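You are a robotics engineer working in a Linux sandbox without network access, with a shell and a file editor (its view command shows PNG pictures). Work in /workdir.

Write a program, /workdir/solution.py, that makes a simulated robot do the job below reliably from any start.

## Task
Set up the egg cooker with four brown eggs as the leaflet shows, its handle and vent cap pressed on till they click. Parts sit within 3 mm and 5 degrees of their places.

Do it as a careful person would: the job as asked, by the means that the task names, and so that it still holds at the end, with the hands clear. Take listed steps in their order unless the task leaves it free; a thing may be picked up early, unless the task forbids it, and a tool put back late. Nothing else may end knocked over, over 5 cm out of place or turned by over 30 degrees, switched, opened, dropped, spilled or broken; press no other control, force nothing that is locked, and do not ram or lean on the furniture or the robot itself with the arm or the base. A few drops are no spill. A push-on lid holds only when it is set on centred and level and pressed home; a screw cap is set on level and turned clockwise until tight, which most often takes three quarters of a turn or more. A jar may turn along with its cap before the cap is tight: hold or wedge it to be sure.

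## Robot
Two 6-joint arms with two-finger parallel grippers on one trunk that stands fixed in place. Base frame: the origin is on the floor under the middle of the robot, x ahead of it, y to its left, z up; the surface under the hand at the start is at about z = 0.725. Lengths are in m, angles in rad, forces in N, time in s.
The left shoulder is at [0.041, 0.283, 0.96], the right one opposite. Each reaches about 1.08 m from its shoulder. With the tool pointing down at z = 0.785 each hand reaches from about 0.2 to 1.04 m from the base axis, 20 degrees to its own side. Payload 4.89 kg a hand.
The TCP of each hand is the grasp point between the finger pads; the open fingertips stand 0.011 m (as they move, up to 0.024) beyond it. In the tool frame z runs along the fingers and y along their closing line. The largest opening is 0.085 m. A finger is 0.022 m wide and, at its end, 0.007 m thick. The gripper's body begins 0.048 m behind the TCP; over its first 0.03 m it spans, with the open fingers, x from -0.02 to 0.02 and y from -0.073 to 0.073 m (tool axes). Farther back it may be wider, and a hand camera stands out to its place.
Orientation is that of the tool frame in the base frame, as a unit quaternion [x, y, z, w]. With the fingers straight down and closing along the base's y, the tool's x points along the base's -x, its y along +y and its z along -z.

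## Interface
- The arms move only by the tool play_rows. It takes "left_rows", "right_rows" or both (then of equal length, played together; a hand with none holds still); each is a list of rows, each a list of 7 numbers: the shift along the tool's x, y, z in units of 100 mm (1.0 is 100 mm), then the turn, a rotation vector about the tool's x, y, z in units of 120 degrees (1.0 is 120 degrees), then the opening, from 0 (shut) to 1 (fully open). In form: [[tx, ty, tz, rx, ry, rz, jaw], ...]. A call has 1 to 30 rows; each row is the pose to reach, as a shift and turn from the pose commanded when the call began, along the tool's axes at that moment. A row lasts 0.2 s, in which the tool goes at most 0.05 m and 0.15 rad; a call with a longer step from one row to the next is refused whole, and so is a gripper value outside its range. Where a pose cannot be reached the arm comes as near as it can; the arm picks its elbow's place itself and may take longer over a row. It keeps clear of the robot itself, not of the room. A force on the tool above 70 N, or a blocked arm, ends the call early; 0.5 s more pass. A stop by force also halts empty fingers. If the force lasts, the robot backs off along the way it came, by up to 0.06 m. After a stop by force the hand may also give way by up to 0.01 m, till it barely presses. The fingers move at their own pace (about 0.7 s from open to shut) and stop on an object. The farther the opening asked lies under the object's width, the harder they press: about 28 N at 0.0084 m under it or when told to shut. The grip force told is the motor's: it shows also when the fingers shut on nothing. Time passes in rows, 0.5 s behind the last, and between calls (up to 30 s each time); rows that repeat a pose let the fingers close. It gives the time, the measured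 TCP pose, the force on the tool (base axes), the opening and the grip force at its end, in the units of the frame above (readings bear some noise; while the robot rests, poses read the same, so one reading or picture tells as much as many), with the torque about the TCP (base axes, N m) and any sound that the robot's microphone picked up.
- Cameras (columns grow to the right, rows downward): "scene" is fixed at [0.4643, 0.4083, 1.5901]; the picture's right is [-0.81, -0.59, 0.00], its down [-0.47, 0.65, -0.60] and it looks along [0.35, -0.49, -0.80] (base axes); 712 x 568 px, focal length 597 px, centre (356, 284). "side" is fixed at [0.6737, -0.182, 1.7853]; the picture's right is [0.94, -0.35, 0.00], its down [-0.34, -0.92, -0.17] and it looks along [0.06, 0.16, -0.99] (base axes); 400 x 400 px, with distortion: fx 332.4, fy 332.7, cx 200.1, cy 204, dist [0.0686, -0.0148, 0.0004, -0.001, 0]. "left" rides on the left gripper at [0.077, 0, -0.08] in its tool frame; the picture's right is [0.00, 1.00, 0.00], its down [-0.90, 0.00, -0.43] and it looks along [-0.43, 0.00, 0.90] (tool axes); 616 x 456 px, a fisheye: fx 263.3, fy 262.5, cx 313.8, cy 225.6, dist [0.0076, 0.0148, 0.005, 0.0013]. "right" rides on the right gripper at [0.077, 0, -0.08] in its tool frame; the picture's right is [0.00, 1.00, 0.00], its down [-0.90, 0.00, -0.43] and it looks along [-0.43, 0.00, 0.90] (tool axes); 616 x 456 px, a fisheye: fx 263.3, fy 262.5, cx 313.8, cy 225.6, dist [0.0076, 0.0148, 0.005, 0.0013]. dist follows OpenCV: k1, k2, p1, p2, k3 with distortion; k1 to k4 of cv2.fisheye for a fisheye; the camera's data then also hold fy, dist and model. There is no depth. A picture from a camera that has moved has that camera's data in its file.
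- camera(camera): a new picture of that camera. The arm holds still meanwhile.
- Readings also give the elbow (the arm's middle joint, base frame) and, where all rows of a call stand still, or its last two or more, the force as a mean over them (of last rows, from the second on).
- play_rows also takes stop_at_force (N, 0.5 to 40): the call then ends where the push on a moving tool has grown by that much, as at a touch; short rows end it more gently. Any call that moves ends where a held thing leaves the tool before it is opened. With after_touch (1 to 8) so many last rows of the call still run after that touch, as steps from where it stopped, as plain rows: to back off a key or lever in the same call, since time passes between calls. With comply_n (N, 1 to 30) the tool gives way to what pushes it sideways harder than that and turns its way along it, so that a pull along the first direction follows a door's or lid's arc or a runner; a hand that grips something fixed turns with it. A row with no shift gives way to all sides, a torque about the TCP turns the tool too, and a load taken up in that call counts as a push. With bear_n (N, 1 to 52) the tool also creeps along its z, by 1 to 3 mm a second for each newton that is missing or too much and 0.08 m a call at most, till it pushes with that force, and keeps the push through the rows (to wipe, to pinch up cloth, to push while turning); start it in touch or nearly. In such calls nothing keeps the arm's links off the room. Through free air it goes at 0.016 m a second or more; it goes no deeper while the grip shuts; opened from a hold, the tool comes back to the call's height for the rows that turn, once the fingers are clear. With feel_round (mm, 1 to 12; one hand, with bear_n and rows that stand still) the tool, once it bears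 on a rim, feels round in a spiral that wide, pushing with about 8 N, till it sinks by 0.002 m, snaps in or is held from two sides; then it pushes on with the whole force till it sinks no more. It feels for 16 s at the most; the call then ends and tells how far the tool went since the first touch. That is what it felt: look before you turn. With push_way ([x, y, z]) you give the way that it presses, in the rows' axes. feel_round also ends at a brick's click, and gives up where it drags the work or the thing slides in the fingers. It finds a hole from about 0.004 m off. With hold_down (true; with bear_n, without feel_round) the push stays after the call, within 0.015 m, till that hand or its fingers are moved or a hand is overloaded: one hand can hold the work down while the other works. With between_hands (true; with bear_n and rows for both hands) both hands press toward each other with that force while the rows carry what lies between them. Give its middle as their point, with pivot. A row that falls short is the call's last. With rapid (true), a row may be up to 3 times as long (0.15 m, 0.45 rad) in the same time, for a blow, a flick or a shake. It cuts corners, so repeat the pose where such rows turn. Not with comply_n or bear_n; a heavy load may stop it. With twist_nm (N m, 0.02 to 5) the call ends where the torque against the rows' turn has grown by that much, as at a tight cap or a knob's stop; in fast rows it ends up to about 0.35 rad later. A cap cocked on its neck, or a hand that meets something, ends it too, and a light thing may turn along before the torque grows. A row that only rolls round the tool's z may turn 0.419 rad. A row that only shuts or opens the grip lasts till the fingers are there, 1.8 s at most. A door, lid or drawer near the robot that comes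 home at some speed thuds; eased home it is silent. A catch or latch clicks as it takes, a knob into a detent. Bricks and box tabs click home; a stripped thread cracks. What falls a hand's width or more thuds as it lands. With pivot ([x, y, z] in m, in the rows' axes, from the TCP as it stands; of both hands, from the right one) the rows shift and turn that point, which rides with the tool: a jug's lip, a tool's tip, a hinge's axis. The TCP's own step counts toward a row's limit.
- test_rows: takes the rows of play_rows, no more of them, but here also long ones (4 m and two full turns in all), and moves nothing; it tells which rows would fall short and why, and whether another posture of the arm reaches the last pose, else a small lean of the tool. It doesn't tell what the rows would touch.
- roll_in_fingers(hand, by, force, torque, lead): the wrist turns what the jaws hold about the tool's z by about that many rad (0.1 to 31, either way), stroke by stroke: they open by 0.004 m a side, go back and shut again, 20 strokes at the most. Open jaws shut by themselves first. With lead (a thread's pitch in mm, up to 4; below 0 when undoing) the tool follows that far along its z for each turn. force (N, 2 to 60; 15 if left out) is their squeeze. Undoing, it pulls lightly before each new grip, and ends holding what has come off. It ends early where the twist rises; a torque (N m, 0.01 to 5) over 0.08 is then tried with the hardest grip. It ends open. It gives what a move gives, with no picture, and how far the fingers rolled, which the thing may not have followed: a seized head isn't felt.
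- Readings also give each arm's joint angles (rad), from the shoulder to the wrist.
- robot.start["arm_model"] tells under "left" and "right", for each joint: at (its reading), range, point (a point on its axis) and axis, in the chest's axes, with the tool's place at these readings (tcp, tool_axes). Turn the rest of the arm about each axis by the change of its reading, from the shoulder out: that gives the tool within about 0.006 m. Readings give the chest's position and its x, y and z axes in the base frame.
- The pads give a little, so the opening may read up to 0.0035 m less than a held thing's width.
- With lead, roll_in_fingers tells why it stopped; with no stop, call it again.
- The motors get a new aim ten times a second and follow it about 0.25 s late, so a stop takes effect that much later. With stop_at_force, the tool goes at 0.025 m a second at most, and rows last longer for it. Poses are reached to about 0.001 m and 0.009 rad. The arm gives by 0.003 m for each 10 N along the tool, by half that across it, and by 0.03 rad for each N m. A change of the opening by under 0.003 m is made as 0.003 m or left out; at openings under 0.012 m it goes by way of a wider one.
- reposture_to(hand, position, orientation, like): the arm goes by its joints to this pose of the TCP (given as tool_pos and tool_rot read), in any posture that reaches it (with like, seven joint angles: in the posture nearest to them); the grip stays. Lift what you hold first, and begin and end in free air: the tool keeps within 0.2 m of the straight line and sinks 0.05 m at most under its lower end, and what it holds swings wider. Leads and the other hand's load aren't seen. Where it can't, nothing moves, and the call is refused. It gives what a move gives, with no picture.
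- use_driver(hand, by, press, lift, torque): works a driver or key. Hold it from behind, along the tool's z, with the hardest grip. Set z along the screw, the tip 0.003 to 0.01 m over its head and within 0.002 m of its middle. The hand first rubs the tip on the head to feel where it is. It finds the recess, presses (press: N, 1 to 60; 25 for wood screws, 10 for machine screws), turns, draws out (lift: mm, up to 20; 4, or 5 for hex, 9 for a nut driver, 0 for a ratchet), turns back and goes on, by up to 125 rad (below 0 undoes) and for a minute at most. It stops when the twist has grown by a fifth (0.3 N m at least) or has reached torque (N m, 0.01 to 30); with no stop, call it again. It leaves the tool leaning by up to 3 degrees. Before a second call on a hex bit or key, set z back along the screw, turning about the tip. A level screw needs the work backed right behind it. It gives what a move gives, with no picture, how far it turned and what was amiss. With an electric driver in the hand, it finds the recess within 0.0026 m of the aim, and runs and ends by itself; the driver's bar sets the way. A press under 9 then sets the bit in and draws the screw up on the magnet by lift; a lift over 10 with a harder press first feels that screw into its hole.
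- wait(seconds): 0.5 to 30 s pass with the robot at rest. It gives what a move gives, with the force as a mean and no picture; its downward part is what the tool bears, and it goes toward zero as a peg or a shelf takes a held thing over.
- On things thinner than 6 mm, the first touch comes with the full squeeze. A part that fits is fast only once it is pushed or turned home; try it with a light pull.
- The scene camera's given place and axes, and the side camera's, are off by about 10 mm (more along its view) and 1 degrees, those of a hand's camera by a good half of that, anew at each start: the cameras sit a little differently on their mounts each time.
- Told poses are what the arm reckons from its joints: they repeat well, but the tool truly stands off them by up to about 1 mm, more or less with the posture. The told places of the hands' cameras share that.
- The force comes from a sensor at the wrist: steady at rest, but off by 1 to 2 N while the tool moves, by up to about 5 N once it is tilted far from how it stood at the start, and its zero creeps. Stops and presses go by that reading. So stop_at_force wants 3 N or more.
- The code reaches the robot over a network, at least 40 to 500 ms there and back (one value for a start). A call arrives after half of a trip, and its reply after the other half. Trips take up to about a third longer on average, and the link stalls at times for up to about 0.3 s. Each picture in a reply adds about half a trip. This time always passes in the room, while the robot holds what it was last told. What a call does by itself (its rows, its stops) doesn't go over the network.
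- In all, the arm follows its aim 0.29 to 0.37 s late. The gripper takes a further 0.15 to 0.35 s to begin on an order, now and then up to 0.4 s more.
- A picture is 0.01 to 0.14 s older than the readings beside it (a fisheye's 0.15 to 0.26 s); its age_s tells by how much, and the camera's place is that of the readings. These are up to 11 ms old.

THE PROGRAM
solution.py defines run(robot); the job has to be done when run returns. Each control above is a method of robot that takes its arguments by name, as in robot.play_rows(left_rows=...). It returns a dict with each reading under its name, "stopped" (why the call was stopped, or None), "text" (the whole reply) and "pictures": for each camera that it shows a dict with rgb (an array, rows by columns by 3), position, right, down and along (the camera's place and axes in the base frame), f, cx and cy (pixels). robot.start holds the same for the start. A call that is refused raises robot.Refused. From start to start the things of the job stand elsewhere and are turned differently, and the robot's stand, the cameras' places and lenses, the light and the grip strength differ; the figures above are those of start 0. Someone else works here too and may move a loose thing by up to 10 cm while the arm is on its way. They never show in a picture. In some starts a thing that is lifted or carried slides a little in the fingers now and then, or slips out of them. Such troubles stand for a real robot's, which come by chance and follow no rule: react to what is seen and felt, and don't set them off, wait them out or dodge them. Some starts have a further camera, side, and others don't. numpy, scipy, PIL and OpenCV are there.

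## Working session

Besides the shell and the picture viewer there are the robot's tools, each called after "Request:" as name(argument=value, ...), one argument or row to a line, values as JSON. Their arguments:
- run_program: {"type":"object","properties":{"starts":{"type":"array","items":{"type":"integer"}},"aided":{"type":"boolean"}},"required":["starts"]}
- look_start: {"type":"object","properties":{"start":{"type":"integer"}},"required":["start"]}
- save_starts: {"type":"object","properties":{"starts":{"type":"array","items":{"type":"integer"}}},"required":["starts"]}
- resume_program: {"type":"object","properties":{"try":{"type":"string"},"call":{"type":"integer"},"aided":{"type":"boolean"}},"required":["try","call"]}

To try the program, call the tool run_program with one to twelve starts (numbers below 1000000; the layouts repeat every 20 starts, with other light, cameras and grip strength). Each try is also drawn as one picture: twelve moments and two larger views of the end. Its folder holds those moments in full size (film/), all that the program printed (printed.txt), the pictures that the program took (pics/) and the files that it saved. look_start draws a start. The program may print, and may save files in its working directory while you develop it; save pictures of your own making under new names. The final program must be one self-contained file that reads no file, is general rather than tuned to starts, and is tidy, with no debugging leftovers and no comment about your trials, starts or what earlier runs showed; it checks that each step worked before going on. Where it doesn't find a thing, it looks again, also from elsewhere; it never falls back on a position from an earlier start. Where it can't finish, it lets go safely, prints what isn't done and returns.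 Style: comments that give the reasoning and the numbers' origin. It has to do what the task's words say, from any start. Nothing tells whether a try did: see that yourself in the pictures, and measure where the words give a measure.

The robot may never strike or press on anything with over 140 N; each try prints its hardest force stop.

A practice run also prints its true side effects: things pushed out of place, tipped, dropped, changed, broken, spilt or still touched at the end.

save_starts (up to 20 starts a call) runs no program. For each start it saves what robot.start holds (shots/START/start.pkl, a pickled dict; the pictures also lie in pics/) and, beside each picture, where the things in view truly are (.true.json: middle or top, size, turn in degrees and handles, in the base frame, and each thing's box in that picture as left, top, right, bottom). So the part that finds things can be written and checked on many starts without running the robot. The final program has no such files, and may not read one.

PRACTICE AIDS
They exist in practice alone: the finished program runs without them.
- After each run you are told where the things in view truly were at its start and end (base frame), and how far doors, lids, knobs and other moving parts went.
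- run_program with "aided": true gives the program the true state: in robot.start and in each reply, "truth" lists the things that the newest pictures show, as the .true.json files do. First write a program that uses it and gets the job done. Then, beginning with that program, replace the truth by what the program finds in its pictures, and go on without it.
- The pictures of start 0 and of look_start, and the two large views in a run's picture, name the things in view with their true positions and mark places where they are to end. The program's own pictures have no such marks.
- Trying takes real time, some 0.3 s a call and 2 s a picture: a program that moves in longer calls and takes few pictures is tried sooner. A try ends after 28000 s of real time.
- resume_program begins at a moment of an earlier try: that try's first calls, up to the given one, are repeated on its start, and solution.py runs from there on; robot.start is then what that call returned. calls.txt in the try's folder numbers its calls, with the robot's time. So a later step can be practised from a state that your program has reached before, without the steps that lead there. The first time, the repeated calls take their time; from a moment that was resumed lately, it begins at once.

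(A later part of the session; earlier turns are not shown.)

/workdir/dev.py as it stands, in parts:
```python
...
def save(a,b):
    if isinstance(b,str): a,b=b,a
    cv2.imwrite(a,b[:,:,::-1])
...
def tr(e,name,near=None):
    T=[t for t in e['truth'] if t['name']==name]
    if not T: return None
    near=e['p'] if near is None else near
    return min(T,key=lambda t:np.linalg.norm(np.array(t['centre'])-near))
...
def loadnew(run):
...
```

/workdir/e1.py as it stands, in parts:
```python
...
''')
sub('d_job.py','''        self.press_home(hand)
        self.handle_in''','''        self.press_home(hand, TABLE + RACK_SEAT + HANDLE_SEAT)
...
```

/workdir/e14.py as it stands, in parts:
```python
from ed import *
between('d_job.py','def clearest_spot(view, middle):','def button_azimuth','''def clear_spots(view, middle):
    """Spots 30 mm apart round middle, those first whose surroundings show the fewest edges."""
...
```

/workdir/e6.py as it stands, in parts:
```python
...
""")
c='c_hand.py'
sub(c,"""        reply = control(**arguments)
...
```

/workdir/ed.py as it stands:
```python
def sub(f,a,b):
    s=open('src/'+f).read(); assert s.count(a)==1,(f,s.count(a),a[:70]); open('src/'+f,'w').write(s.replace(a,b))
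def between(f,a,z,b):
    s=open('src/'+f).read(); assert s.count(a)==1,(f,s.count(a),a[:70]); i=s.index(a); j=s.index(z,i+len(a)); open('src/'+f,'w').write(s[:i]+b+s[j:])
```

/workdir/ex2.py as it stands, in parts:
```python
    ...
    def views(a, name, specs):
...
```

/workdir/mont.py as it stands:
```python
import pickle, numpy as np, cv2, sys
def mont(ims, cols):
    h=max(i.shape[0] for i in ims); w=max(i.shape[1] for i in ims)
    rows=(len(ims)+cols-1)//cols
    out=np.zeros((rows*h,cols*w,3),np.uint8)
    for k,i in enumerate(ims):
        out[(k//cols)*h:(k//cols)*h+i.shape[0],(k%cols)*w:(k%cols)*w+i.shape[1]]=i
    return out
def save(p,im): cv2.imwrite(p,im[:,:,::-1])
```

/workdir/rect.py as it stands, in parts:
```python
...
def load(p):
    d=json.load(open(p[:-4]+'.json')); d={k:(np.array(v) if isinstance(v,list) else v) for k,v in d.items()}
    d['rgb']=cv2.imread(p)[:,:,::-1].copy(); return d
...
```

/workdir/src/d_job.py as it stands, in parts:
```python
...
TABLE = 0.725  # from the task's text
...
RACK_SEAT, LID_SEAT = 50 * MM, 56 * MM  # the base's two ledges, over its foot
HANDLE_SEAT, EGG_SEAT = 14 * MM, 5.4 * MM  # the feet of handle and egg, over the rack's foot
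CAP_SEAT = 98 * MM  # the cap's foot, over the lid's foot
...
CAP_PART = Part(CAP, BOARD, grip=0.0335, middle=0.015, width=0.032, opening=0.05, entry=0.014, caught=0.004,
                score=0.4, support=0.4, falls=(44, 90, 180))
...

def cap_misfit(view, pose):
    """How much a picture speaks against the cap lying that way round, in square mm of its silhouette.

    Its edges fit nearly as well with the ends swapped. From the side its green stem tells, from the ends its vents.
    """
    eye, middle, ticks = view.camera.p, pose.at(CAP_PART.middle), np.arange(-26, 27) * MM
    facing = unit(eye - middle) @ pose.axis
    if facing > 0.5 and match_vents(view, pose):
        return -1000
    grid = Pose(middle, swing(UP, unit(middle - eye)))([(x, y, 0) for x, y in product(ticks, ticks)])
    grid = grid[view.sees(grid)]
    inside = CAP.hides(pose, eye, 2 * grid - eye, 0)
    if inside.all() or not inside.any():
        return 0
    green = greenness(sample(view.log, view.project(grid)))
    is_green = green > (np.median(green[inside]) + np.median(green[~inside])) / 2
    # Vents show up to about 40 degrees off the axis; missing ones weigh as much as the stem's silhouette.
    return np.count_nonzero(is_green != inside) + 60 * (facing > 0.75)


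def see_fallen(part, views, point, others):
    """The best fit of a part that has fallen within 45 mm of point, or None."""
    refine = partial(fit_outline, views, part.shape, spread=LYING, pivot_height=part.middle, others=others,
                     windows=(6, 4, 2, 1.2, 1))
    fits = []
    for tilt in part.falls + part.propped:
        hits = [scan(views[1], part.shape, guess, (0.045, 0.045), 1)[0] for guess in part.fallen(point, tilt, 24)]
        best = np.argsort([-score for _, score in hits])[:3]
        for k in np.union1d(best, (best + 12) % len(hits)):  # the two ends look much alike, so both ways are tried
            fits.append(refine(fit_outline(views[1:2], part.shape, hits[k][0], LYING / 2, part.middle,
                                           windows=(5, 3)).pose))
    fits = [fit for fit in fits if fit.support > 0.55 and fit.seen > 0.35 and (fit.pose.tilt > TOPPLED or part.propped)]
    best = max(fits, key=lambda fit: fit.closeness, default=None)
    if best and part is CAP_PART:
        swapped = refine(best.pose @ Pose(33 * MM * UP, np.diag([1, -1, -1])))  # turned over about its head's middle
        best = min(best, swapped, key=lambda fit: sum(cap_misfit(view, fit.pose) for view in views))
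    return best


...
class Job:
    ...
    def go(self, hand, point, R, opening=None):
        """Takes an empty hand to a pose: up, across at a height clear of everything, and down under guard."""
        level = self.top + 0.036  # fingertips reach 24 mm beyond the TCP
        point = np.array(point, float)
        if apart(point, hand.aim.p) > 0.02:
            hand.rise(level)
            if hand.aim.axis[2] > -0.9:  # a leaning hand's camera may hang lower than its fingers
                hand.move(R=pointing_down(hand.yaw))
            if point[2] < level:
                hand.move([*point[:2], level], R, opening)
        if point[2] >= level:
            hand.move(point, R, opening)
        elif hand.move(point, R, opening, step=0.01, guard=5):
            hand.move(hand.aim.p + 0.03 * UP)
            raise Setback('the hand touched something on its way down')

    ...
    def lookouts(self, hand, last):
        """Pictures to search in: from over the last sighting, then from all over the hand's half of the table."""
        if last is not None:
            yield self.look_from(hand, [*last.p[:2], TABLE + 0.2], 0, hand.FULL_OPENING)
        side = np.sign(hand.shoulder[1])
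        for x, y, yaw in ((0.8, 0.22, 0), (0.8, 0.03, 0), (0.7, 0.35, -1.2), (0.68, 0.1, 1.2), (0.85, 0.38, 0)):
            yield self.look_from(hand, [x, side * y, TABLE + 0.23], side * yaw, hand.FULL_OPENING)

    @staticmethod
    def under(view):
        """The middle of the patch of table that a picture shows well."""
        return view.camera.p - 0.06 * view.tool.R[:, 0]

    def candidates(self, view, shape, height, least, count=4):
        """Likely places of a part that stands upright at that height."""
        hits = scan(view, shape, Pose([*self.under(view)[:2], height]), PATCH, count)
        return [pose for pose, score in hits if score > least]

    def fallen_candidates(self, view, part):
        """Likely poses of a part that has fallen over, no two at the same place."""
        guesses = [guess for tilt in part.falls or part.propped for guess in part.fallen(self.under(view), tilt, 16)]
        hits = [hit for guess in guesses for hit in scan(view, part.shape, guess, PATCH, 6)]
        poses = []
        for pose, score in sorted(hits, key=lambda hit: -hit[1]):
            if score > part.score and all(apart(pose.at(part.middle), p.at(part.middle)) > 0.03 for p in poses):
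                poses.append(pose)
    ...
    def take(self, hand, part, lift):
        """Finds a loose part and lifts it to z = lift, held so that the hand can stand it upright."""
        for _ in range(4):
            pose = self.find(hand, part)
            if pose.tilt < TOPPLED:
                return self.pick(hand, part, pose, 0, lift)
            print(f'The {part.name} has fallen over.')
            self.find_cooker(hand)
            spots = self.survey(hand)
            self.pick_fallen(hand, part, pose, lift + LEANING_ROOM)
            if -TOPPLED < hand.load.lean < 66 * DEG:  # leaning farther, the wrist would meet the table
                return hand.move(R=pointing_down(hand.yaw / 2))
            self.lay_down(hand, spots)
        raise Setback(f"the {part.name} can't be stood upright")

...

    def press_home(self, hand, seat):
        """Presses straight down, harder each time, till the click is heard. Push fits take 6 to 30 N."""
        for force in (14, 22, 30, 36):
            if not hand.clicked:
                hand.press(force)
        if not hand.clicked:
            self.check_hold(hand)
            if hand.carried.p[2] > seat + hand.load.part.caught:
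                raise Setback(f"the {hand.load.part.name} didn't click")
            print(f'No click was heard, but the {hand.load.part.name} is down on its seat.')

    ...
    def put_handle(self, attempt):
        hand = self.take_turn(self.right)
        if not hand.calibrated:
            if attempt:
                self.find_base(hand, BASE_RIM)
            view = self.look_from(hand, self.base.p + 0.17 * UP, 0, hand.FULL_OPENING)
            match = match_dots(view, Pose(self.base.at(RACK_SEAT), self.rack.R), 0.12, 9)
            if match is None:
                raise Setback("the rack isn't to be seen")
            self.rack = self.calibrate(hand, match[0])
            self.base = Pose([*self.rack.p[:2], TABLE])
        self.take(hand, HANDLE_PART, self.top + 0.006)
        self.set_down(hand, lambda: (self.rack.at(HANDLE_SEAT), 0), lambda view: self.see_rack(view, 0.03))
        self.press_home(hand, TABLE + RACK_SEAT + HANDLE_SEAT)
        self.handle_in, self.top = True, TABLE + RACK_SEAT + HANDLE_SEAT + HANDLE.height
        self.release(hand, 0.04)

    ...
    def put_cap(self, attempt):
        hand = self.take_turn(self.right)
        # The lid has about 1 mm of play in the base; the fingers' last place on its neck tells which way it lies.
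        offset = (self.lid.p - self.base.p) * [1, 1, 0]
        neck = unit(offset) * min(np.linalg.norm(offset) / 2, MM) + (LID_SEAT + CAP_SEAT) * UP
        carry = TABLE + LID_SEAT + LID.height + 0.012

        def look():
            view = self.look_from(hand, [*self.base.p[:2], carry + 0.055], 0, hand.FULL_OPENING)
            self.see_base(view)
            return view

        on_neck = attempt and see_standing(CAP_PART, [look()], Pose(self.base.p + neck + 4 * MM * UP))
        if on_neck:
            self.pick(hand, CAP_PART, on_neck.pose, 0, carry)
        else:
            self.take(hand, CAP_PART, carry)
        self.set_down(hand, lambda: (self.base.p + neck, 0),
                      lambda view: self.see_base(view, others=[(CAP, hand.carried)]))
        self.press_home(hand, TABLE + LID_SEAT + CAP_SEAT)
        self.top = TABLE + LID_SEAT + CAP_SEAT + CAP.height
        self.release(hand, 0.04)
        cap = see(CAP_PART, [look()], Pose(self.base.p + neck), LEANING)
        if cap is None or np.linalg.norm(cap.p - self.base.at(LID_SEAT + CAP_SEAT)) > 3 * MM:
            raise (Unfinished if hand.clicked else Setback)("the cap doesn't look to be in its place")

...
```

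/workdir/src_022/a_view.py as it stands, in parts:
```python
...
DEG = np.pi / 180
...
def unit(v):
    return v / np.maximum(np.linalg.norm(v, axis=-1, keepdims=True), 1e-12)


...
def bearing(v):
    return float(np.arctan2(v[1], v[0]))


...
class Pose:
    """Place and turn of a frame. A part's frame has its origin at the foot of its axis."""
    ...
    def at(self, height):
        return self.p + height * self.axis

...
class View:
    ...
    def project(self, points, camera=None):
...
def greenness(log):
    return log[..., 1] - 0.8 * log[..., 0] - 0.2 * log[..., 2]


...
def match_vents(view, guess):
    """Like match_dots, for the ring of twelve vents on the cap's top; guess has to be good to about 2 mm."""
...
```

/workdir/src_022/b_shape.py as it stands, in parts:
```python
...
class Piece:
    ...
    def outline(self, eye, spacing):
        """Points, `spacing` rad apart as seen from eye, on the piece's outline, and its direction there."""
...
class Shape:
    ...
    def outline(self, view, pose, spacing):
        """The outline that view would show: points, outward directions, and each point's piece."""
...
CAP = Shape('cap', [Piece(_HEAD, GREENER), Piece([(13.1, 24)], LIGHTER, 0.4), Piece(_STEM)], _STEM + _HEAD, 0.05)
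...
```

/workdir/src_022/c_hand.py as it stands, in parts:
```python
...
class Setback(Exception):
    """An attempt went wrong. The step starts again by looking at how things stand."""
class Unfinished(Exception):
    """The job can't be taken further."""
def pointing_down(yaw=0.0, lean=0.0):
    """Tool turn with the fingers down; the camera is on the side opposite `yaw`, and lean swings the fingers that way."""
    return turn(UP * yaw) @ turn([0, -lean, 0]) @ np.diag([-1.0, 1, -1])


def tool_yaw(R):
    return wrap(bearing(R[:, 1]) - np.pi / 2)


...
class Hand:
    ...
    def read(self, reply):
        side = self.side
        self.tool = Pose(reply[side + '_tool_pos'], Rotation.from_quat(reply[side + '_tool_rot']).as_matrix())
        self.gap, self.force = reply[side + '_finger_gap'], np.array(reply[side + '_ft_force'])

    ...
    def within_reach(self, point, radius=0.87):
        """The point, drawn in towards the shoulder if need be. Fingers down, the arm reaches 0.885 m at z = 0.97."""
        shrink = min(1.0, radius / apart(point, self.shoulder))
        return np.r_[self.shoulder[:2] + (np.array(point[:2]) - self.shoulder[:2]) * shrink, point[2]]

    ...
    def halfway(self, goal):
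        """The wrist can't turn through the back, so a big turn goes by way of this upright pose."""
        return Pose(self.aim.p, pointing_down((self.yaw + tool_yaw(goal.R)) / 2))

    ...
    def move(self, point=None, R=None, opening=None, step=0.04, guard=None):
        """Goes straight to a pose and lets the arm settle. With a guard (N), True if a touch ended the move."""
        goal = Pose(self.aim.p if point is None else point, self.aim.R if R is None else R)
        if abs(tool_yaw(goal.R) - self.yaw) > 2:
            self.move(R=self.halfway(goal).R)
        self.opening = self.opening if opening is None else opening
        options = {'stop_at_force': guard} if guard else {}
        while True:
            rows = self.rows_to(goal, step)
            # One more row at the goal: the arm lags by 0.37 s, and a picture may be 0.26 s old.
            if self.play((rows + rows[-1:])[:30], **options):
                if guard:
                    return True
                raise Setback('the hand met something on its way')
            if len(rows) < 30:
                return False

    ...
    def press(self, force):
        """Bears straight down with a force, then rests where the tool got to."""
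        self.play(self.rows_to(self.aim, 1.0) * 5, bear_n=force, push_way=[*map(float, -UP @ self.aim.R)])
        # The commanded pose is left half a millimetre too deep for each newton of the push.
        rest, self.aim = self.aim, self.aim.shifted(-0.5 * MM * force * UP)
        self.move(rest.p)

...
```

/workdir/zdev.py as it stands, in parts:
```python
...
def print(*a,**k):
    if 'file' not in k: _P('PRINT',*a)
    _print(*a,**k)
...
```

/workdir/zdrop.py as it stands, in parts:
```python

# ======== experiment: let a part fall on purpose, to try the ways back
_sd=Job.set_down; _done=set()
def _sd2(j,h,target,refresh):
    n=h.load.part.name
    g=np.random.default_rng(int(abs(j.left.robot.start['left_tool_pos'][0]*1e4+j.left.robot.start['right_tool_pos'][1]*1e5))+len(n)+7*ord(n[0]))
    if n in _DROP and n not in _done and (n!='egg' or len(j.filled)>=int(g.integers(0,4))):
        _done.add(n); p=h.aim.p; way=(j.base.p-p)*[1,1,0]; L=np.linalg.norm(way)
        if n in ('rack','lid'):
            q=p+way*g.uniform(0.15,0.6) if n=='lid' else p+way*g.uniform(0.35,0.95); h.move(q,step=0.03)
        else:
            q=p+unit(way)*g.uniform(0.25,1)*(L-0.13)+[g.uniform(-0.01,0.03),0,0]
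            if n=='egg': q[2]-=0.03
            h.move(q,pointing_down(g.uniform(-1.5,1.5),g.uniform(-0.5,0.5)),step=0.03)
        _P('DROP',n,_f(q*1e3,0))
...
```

Request:
run_program(
  starts=[7,9,10,11],
  aided=true,
)

```text
start 7: the program ran to its end; ended at 2771 s after 3573 calls; force stops 0; side effects: none; picture: runs/024_start7/film.png
truly, at the start (base frame, m): egg cooker base middle [0.827, -0.039, 0.757], turned -92.0 degrees; egg rack middle [0.88, 0.176, 0.745], turned -96.0 degrees; brown egg middle [0.694, 0.245, 0.767], turned -96.0 degrees; brown egg middle [0.768, 0.237, 0.767], turned -96.0 degrees; brown egg middle [0.685, 0.171, 0.767], turned -96.0 degrees; brown egg middle [0.76, 0.162, 0.767], turned -96.0 degrees; dome lid middle [0.868, -0.313, 0.786], turned -107.0 degrees; rack handle middle [0.737, -0.211, 0.769], turned -107.0 degrees; steam vent cap middle [0.705, -0.316, 0.745], turned -107.0 degrees; grey prep board middle [0.81, -0.296, 0.735], turned -107.0 degrees; white prep board middle [0.806, 0.195, 0.741], turned -96.0 degrees; yellow beaker middle [0.885, -0.55, 0.769], turned -90.0 degrees; green beaker middle [0.98, -0.505, 0.769], turned -90.0 degrees
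truly, at the end (base frame, m): 
handle into the rack: dropped on purpose
The handle has fallen over.
The handle has fallen over.
The cap has fallen over.
vent cap onto the lid: dropped on purpose
The cap has fallen over.
vent cap onto the lid: there is no room to turn the cap
The cap has fallen over.
vent cap onto the lid: there is no room to turn the cap
The cap has fallen over.
vent cap onto the lid: there is no room to turn the cap
The cap has fallen over.
vent cap onto the lid: there is no room to turn the cap
The cap has fallen over.
vent cap onto the lid: there is no room to turn the cap
The cap has fallen over.
vent cap onto the lid: there is no room to turn the cap
The cap has fallen over.
vent cap onto the lid: there is no room to turn the cap
Stopped: too many setbacks. Not done: vent cap onto the lid

start 9: the program ran to its end; ended at 706 s after 366 calls; force stops 0; side effects: none; picture: runs/024_start9/film.png
truly, at the start (base frame, m): egg cooker base middle [0.782, -0.05, 0.757], turned -99.0 degrees; egg rack middle [0.839, 0.18, 0.745], turned -86.0 degrees; brown egg middle [0.644, 0.213, 0.767], turned -86.0 degrees; brown egg middle [0.719, 0.219, 0.767], turned -86.0 degrees; brown egg middle [0.649, 0.139, 0.767], turned -86.0 degrees; brown egg middle [0.724, 0.144, 0.767], turned -86.0 degrees; dome lid middle [0.875, -0.328, 0.786], turned -92.0 degrees; rack handle middle [0.722, -0.263, 0.769], turned -92.0 degrees; steam vent cap middle [0.719, -0.373, 0.745], turned -92.0 degrees; white prep board middle [0.764, 0.185, 0.741], turned -86.0 degrees; grey prep board middle [0.815, -0.326, 0.735], turned -92.0 degrees
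truly, at the end (base frame, m): egg cooker base middle [0.782, -0.05, 0.757], turned -99.0 degrees; egg rack middle [0.783, -0.051, 0.787], turned -99.0 degrees; brown egg middle [0.819, -0.025, 0.809], turned -49.0 degrees; brown egg middle [0.809, -0.087, 0.809], turned -139.0 degrees; brown egg middle [0.747, -0.077, 0.809], turned -49.0 degrees; brown egg middle [0.757, -0.015, 0.809], turned -139.0 degrees; dome lid middle [0.783, -0.051, 0.834], turned -94.0 degrees; rack handle middle [0.783, -0.051, 0.823], turned 86.0 degrees; steam vent cap middle [0.783, -0.051, 0.891], turned -145.0 degrees; white prep board middle [0.764, 0.185, 0.741], turned -86.0 degrees; grey prep board middle [0.815, -0.326, 0.735], turned -92.0 degrees; yellow beaker middle [0.885, -0.55, 0.769], turned -90.0 degrees
handle into the rack: dropped on purpose
The handle has fallen over.
vent cap onto the lid: dropped on purpose
The cap has fallen over.
vent cap onto the lid: a finger touched something beside the cap
The cap has fallen over.
The egg cooker is set up.

start 10: the program ran to its end; ended at 660 s after 332 calls; force stops 0; side effects: none; picture: runs/024_start10/film.png
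truly, at the start (base frame, m): egg cooker base middle [0.776, -0.037, 0.757], turned -68.0 degrees; egg rack middle [0.876, 0.234, 0.745], turned -83.0 degrees; brown egg middle [0.679, 0.256, 0.767], turned -83.0 degrees; brown egg middle [0.754, 0.266, 0.767], turned -83.0 degrees; brown egg middle [0.689, 0.182, 0.767], turned -83.0 degrees; brown egg middle [0.763, 0.191, 0.767], turned -83.0 degrees; dome lid middle [0.829, -0.281, 0.786], turned -85.0 degrees; rack handle middle [0.67, -0.235, 0.769], turned -85.0 degrees; steam vent cap middle [0.68, -0.345, 0.745], turned -85.0 degrees; white prep board middle [0.801, 0.234, 0.741], turned -83.0 degrees; grey prep board middle [0.77, -0.286, 0.735], turned -85.0 degrees; yellow beaker middle [0.885, -0.55, 0.769], turned -90.0 degrees
truly, at the end (base frame, m): egg cooker base middle [0.776, -0.037, 0.757], turned -68.0 degrees; egg rack middle [0.776, -0.038, 0.787], turned -68.0 degrees; brown egg middle [0.735, -0.02, 0.809], turned -106.0 degrees; brown egg middle [0.817, -0.055, 0.809], turned -106.0 degrees; brown egg middle [0.759, -0.079, 0.809], turned -15.0 degrees; brown egg middle [0.794, 0.004, 0.809], turned -15.0 degrees; dome lid middle [0.776, -0.038, 0.834], turned -85.0 degrees; rack handle middle [0.776, -0.038, 0.823], turned 15.0 degrees; steam vent cap middle [0.776, -0.038, 0.891], turned -34.0 degrees; grey prep board middle [0.77, -0.286, 0.735], turned -85.0 degrees; white prep board middle [0.801, 0.234, 0.741], turned -83.0 degrees; yellow beaker middle [0.885, -0.55, 0.769], turned -90.0 degrees
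handle into the rack: dropped on purpose
vent cap onto the lid: dropped on purpose
The cap has fallen over.
The egg cooker is set up.

start 11: the program ran to its end; ended at 1315 s after 493 calls; force stops 0; side effects: none; picture: runs/024_start11/film.png
truly, at the start (base frame, m): egg cooker base middle [0.788, -0.055, 0.757], turned -99.0 degrees; egg rack middle [0.884, 0.181, 0.745], turned -87.0 degrees; brown egg middle [0.689, 0.217, 0.767], turned -87.0 degrees; brown egg middle [0.763, 0.221, 0.767], turned -87.0 degrees; brown egg middle [0.693, 0.142, 0.767], turned -87.0 degrees; brown egg middle [0.768, 0.146, 0.767], turned -87.0 degrees; dome lid middle [0.836, -0.323, 0.786], turned -102.0 degrees; rack handle middle [0.696, -0.232, 0.769], turned -102.0 degrees; steam vent cap middle [0.674, -0.34, 0.745], turned -102.0 degrees; grey prep board middle [0.777, -0.311, 0.735], turned -102.0 degrees; yellow beaker middle [0.885, -0.55, 0.769], turned -90.0 degrees; white prep board middle [0.808, 0.186, 0.741], turned -87.0 degrees; green beaker middle [0.98, -0.505, 0.769], turned -90.0 degrees
truly, at the end (base frame, m): egg cooker base middle [0.774, -0.054, 0.757], turned -99.0 degrees; egg rack middle [0.774, -0.054, 0.787], turned -99.0 degrees; brown egg middle [0.801, -0.09, 0.809], turned -141.0 degrees; brown egg middle [0.81, -0.027, 0.809], turned -50.0 degrees; brown egg middle [0.748, -0.018, 0.809], turned -140.0 degrees; brown egg middle [0.738, -0.08, 0.809], turned -50.0 degrees; dome lid middle [0.773, -0.054, 0.834], turned -102.0 degrees; rack handle middle [0.774, -0.054, 0.823], turned -123.0 degrees; steam vent cap middle [0.775, -0.054, 0.899], turned 169.0 degrees; grey prep board middle [0.777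, -0.311, 0.735], turned -102.0 degrees; white prep board middle [0.808, 0.186, 0.741], turned -87.0 degrees; yellow beaker middle [0.885, -0.55, 0.769], turned -90.0 degrees
handle into the rack: dropped on purpose
The handle has fallen over.
The handle has fallen over.
vent cap onto the lid: dropped on purpose
The cap has fallen over.
The cap has fallen over.
No click was heard, but the cap is down on its seat.
vent cap onto the lid: the cap doesn't look to be in its place
Stopped: the cap can't be found. Not done: vent cap onto the lid
```

```bash
cd /workdir; sed -n '/STEP put_cap/,/no room/p' runs/024_start7/trace.txt | grep -vE 'noreach|    fit|scan' | sed -E 's/ +/ /g' | cut -c1-150 | tail -42; sed -n '/STEP put_cap/,/no room/p' runs/024_start7/trace.txt | grep noreach | awk '{print $(NF-2),$NF}' | sort | uniq -c | sort -rn | head; tail -8 runs/024_start7/trace.txt | cut -c1-150
```

```text
2293.3 play r 17 [1007.3 -449.0 940.4] e [0.1 -0.1 -0.1] F [0.1 -0.2 0.4] gap 32.0 
2293.3 PRINT vent cap onto the lid: there is no room to turn the cap
2483.8 STEP put_cap (7,) call 3111
2485.6 play r 7 [1005.9 -449.1 921.0] e [-1.7 -0.3 -1.6] F [-0.7 -0.4 -0.1] gap 42.4 ['right hand out of reach, approached as far as the arm can: row 
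2487.1 play r 9 [1004.4 -448.8 921.5] e [-2.6 0.1 -0.6] F [-0.1 0.1 -0.4] gap 42.4 ['right hand out of reach, approached as far as the arm can: row 2 
2491.1 play r 13 [589.4 -242.8 877.8] e [-194.5 -200.7 -75.8] F [-0.4 0.3 -0.6] gap 85.2 
2491.1 look #193 call 3115 right [589.4 -242.8 877.8] yaw 35
2493.4 play r 3 [589.9 -243.0 923.1] e [0.5 -0.2 0.5] F [-0.2 0.1 -0.9] gap 85.2 
2496.7 play r 11 [929.8 -454.4 923.4] e [0.2 -1.4 -1.6] F [-0.9 0.3 -0.9] gap 85.2 
2496.7 look #194 call 3118 right [929.8 -454.4 923.4] yaw 0
2504.8 play r 12 [929.2 -453.0 815.7] e [-0.5 -1.0 -0.8] F [-1.2 0.5 -0.4] gap 70.4 {'stop_at_force': 5} 
2504.8 look #195 call 3120 right [929.2 -453.0 815.7] yaw -46
2507.9 play r 7 [929.1 -452.5 816.0] e [-0.6 -0.5 -0.5] F [-1.1 0.1 -0.6] gap 70.4 {'stop_at_force': 5} 
2507.9 look #196 call 3122 right [929.1 -452.5 816.0] yaw -0
2507.9 dots 196 None None 
2511.1 play r 7 [929.3 -452.3 816.5] e [-0.4 -0.3 0.0] F [-0.8 0.1 -0.5] gap 70.4 {'stop_at_force': 5} 
2511.1 look #197 call 3124 right [929.3 -452.3 816.5] yaw 46
2511.1 FALLEN cap [195, 196, 197] sup 0.82 close 0.68 [1013.0 -455.6 748.7] tilt 177.3 to -179.7| err[0.4 0.4 -0.3] ttilt 180 tyaw 117
2511.1 PRINT The cap has fallen over.
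2524.4 play r 4 [929.6 -452.6 922.4] e [0.0 -0.5 -0.2] F [-1.1 0.5 -0.9] gap 70.4 
2527.9 play r 12 [783.2 -42.1 922.4] e [-0.7 0.0 -0.2] F [-1.1 0.2 -0.9] gap 85.2 
2527.9 look #198 call 3127 right [783.2 -42.1 922.4] yaw 0
2527.9 dots 198 None None 
2531.4 play r 5 [783.2 -42.2 885.0] e [-0.7 -0.1 0.0] F [-0.8 0.1 0.1] gap 85.2 {'stop_at_force': 5} 
2531.4 look #199 call 3129 right [783.2 -42.2 885.0] yaw 0
2533.6 play r 2 [783.6 -42.4 922.7] e [-0.1 -0.3 0.1] F [-1.0 0.1 -1.1] gap 85.2 
2533.6 look #200 call 3131 right [783.6 -42.4 922.7] yaw -0
2533.6 dots 200 None None 
2537.8 play r 8 [790.7 -294.3 994.0] e [0.4 -0.3 -1.0] F [-1.4 0.4 -0.1] gap 85.2 
2537.8 look #201 call 3133 right [790.7 -294.3 994.0] yaw -0
2537.8 SPOT 201 [830 -294 800 -294 830 -324]
2537.8 CLOSE_IN cap yaw 120 lean 45 clear 21
2546.6 play r 9 [790.8 -294.2 993.5] e [0.4 -0.1 -1.2] F [-1.0 0.6 -0.3] gap 85.2 
2549.9 play r 11 [994.8 -425.4 921.8] e [-0.4 0.6 -0.8] F [0.3 0.5 1.0] gap 46.4 
2557.1 play r 16 [996.4 -425.8 775.6] e [1.2 0.2 -0.2] F [1.0 0.4 1.1] gap 46.4 {'stop_at_force': 5} 
2557.1 look #202 call 3141 right [996.4 -425.8 775.6] yaw 120
2561.6 play r 9 [1008.7 -448.7 750.4] e [0.9 0.1 0.1] F [0.1 0.6 0.9] gap 46.4 {'stop_at_force': 4} 
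2561.6 look #203 call 3143 right [1008.7 -448.7 750.4] yaw 120
2564.2 play r 1 [1008.7 -448.7 750.7] e [0.6 0.0 0.4] F [0.8 -0.1 1.0] gap 32.0 
2564.2 GRIPPED cap lean 134
2568.7 play r 17 [1007.9 -448.6 940.9] e [-0.4 0.1 0.2] F [0.7 0.1 0.3] gap 32.0 
2568.7 PRINT vent cap onto the lid: there is no room to turn the cap
     90 1 46
     90 1 44
     90 1 43
     90 1 42
     90 -59 46
     90 -59 43
     90 -119 46
     90 -119 43
     88 -59 42
     84 -119 42
2757.7     play r 11 [1009.0 -449.2 750.9] e [0.3 -0.5 5.2] F [0.1 0.1 1.5] gap 32.0 {'stop_at_force': 4} STOP 
2759.4     play r 1 [1009.0 -449.2 750.9] e [0.0 0.0 0.0] F [0.3 -0.2 0.7] gap 42.4   
2763.1     play r 13 [1008.8 -449.2 922.7] e [-0.2 0.0 0.1] F [0.7 -0.2 0.3] gap 42.4   
2763.1 PRINT Stopped: too many setbacks. Not done: vent cap onto the lid
2764.9     play r 7 [1006.5 -449.5 921.4] e [-2.4 -0.3 -1.2] F [-0.6 0.1 -0.4] gap 42.4   ['right hand out of reach, approached as far as the arm can:
2766.4     play r 9 [1004.8 -448.8 921.4] e [-3.3 0.5 -0.8] F [-0.6 0.0 -0.3] gap 42.4   ['right hand out of reach, approached as far as the arm can: 
2770.7     play r 16 [559.6 -338.2 976.0] e [-0.7 -2.2 1.0] F [-0.9 0.1 -0.2] gap 42.4   
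2770.7 END cpu 289 calls 3573
```

```bash
cd /workdir; sed -n '/DROP cap/,/No click/p' runs/024_start11/trace.txt | grep -vE '    fit|scan' | grep -E 'FALLEN|CLOSE_IN|GRIPPED|STOP|PRINT|SPOT|HOLD|bear_n|noreach' | sed -E 's/ +/ /g' | cut -c1-170 | tail -42
```

```text
 845.0 PRINT vent cap onto the lid: dropped on purpose
 873.3 FALLEN cap [124, 125, 126] sup 0.73 close 0.55 [772.3 -219.5 755.9] tilt 176.5 to -82.5| err[0.4 0.7 -1.1] ttilt 180 tyaw -12
 873.3 PRINT The cap has fallen over.
 899.1 SPOT 130 [830 -324 800 -324 770 -324]
 899.1 noreach [781 -220 757] yaw 0 lean 45
 899.1 CLOSE_IN cap yaw -60 lean 45 clear 28
 920.9 GRIPPED cap lean 132
 925.5 noreach [839 -324 759] yaw -2 lean 45
 925.5 noreach [835 -317 759] yaw 58 lean 45
 943.2 play r 14 [822.0 -309.4 758.4] e [-0.4 0.5 14.3] F [0.8 1.2 0.3] gap 32.0 {'stop_at_force': 3.5} STOP 
 969.5 FALLEN cap [134, 135, 136] sup 0.61 close 0.46 [844.3 -332.4 748.9] tilt 88.3 to 120.8| err[4.2 -7.1 0.3] ttilt 90 tyaw -60
 969.5 PRINT The cap has fallen over.
 994.6 SPOT 140 [740 -324 740 -294 710 -324]
 994.6 CLOSE_IN cap yaw 121 lean 45 clear 7
1018.2 GRIPPED cap lean 43
1029.4 HOLD cap [9.1 0.0 24.9] tilt 136.8 to -179.9 | err[-1.0 0.2 -8.9] ttilt 178 tyaw 258
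1033.4 HOLD cap [9.1 0.0 24.9] tilt 136.8 to -179.9 | err[-0.7 -0.1 -8.6] ttilt 178 tyaw 259
1039.1 play r 9 [763.4 -54.1 903.1] e [0.1 0.1 4.7] F [1.7 0.5 -0.1] gap 31.3 {'stop_at_force': 3.5} STOP 
1039.1 HOLD cap [9.1 0.0 24.9] tilt 136.8 to -179.9 | err[-1.1 -0.1 -8.3] ttilt 179 tyaw 259
1042.7 play r 5 [763.3 -54.0 902.6] e [-0.1 0.1 -0.5] F [0.6 -0.2 13.8] gap 31.3 {'bear_n': 14, 'push_way': [0.6874931246287321, 0.004456240636994752, 0.7261772135695349]
1046.4 play r 5 [763.4 -54.1 902.3] e [0.0 -0.1 -0.4] F [0.3 -1.1 22.7] gap 31.3 {'bear_n': 22, 'push_way': [0.6961678145017787, 0.0027211102313948535, 0.7178739232002594
1050.1 play r 5 [763.7 -53.7 900.8] e [0.2 0.4 -1.6] F [0.0 -1.8 27.2] gap 31.3 {'bear_n': 30, 'push_way': [0.6989188313509832, 0.002721408271223296, 0.7151958201220162]}
1053.8 play r 5 [763.7 -53.7 896.3] e [-0.1 -0.0 -4.7] F [2.5 1.2 29.0] gap 31.3 {'bear_n': 36, 'push_way': [0.7013053058802173, 0.0009809477554618034, 0.7128603689964551
1055.3 HOLD cap [9.1 0.0 24.9] tilt 136.8 to -179.9 | err[-0.5 0.3 -15.3] ttilt 178 tyaw 259
1055.3 PRINT No click was heard, but the cap is down on its seat.
```

View /workdir/runs/024_start7/film.png

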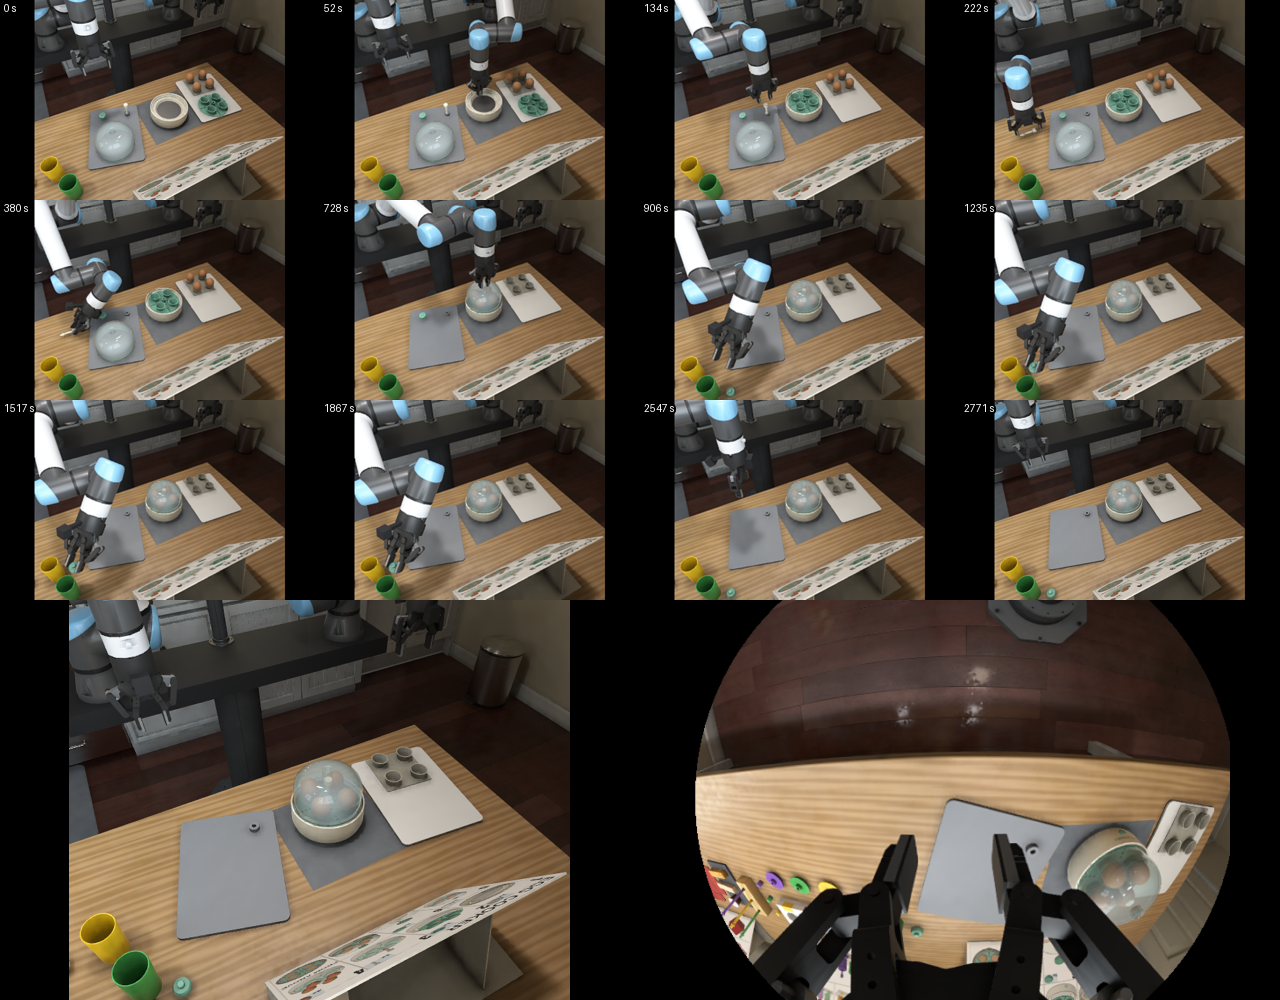

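```bash
cd /workdir; cat > t46.py <<'EOF'
exec(open('dev.py').read())
V=loadnew('runs/024_start11'); views=[V[i] for i in (134,135,136)]; t=tr(views[1].e,'steam vent cap'); print(t['centre'])
_fo=fit_outline
def fit_outline(v,s,g,*a,**k):
    f=_fo(v,s,g,*a,**k)
    if len(v)==3: print(f'{f.support:.2f} {f.closeness:.2f} t{f.pose.tilt/DEG:.0f} to {bearing(f.pose.axis)/DEG:.0f}',(f.pose.at(.012)-t['centre'])*1e3,[int(cap_misfit(w,f.pose)) for w in v])
    return f
f=see_fallen(CAP_PART,views,np.array(t['centre']),[])
ims=[]
for v in views:
    x,y=np.round(v.project(np.array(t['centre']))).astype(int); S=5
    im=cv2.resize(v.picture['rgb'][y-40:y+40,x-40:x+40],None,fx=S,fy=S,interpolation=cv2.INTER_CUBIC)
    for u in v.project(CAP.outline(v,f.pose,2)[0]): cv2.circle(im,tuple(((u-[x-40,y-40]+0.5)*S).astype(int)),1,(255,0,0),-1)
    ims.append(im)
save('v/a.png',mont(ims,3))
EOF
python3 t46.py
```

```text
[0.834, -0.315, 0.749]
0.39 0.26 t28 to 89 [ 2.23 -4.89 -2.88] [173, 223, 199]
0.39 0.28 t42 to 101 [ 2.89 -4.76 -4.03] [193, 146, 185]
0.37 0.27 t43 to 102 [ 2.96 -4.72 -4.09] [195, 143, 183]
0.43 0.33 t33 to -88 [ 2.21 -1.5  -3.77] [76, 140, 281]
0.44 0.34 t32 to -86 [ 2.04 -1.58 -3.67] [69, 139, 281]
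0.48 0.35 t30 to -80 [ 1.93 -1.82 -3.57] [64, 144, 279]
0.63 0.46 t88 to 121 [ 4.21 -7.13  0.28] [98, 161, 175]
0.62 0.46 t88 to 121 [ 4.2  -7.1   0.29] [98, 164, 174]
0.69 0.51 t95 to -57 [-0.02  0.05  0.26] [57, 35, 361]
0.69 0.50 t96 to -57 [-0.04  0.08  0.26] [60, 38, 366]
0.39 0.28 t168 to -91 [ 2.65 -2.06  2.38] [132, 169, 213]
0.61 0.46 t88 to 121 [ 4.18 -7.11  0.32] [98, 164, 175]
```

View /workdir/v/a.png

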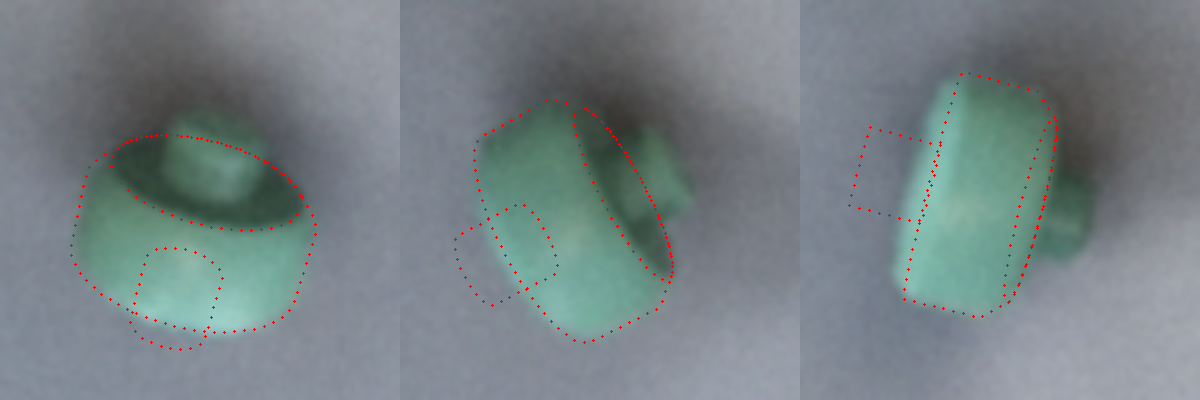

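```bash
cd /workdir; cat > e15.py <<'EOF'
from ed import *
between('d_job.py','def cap_misfit(view, pose):','def see_fallen','''def cap_misfit(view, pose):
    """How much a picture speaks against the cap lying that way round, in pixels of its silhouette.

    Its edges fit nearly as well with the ends swapped. From the side its green stem tells, from the ends its vents.
    """
    facing = unit(view.camera.p - pose.at(CAP_PART.middle)) @ pose.axis
    if facing > 0.5 and match_vents(view, pose):
        return -5000
    mask = np.zeros(view.log.shape[:2], np.uint8)
    for piece in CAP.pieces:
        cv2.fillConvexPoly(mask, cv2.convexHull(np.rint(view.project(pose(piece.surface))).astype(np.int32)), 1)
    if not mask.any():
        return 0
    near = cv2.dilate(mask, np.ones((41, 41))) > 0  # 20 px round it: the stem's length
    inside, green = mask[near] > 0, greenness(view.log[near])
    is_green = green > (np.median(green[inside]) + np.median(green[~inside])) / 2
    # Vents show up to about 40 degrees off the axis; missing ones weigh as much as the stem's silhouette.
    return np.count_nonzero(is_green != inside) + 250 * (facing > 0.75)


''')
sub('c_hand.py','return Pose(self.aim.p, pointing_down((self.yaw + tool_yaw(goal.R)) / 2))','return Pose(self.within_reach(self.aim.p), pointing_down((self.yaw + tool_yaw(goal.R)) / 2))')
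sub('c_hand.py','''            self.move(R=self.halfway(goal).R)
''','''            between = self.halfway(goal)
            self.move(between.p, between.R)
''')
sub('d_job.py','''                hand.move(R=pointing_down(hand.yaw))
''','''                hand.move(hand.within_reach(hand.aim.p), pointing_down(hand.yaw))
''')
sub('d_job.py','return hand.move(R=pointing_down(hand.yaw / 2))','return hand.move(hand.within_reach(hand.aim.p), pointing_down(hand.yaw / 2))')
EOF
python3 e15.py; cat > t44.py <<'EOF'
exec(open('dev.py').read())
C=pickle.load(open('capcases2.pkl','rb'))
for run,ids,t,p,R,p2,R2 in C:
    V=loadnew(run); views=[V[i] for i in ids]
    print(run[5:],t['tilt'],[int(sum(cap_misfit(v,q) for v in views)) for q in (Pose(p,R),Pose(p2,R2))])
EOF
python3 t44.py | paste - - ; python3 t46.py | tail -6
```

```text
018_start1 180 [439, 1191]	018_start1 90 [600, 1079]
018_start1 44 [-4660, 995]	018_start2 90 [535, 1133]
018_start2 44 [-15000, 579]	018_start2 45 [-15000, 548]
018_start3 90 [510, 1220]	018_start3 45 [-4740, 854]
020_start61 0 [-15000, 688]	020_start61 90 [1173, 2052]
020_start61 90 [1199, 2061]	020_start61 90 [1215, 2098]
020_start65 90 [531, 1203]	020_start65 90 [533, 1236]
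020_start65 90 [548, 1215]	021_start5 180 [437, 1175]
021_start5 90 [509, 1147]	022_start6 90 [513, 1286]
022_start7 127 [499, 889]	022_start8 44 [-4556, 318]
0.63 0.46 t88 to 121 [ 4.21 -7.13  0.28] [256, 386, 459]
0.62 0.46 t88 to 121 [ 4.2  -7.1   0.29] [253, 387, 463]
0.69 0.51 t95 to -57 [-0.02  0.05  0.26] [167, 186, 147]
0.69 0.50 t96 to -57 [-0.04  0.08  0.26] [172, 190, 155]
0.39 0.28 t168 to -91 [ 2.65 -2.06  2.38] [370, 454, 523]
0.61 0.46 t88 to 121 [ 4.18 -7.11  0.32] [248, 386, 460]
```

```bash
cd /workdir; cat > e16.py <<'EOF'
from ed import *
between('d_job.py','    def press_home(self, hand, seat):','    @staticmethod\n    def release','''    @staticmethod
    def press_home(hand):
        """Presses straight down, harder each time, till the click is heard. Push fits take 6 to 30 N."""
        for force in (14, 22, 30, 36):
            if not hand.clicked:
                hand.press(force)
        if not hand.clicked:
            raise Setback(f"the {hand.load.part.name} didn't click")

''')
sub('d_job.py','self.press_home(hand, TABLE + RACK_SEAT + HANDLE_SEAT)','self.press_home(hand)')
sub('d_job.py','self.press_home(hand, TABLE + LID_SEAT + CAP_SEAT)','self.press_home(hand)')
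sub('d_job.py','''raise (Unfinished if hand.clicked else Setback)("the cap doesn't look to be in its place")''','''raise Unfinished("the cap has clicked, but it doesn't look to be in its place")''')
EOF
python3 e16.py; sed -i "s/^_DROP=.*/_DROP=('cap',)/" zdrop.py; ./mk.sh zdev.py zdrop.py; grep -h -c 'No click' runs/01[2-9]*/printed.txt runs/02*/printed.txt | sort | uniq -c
```

```text
1657 solution.py
     72 0
      4 1
```

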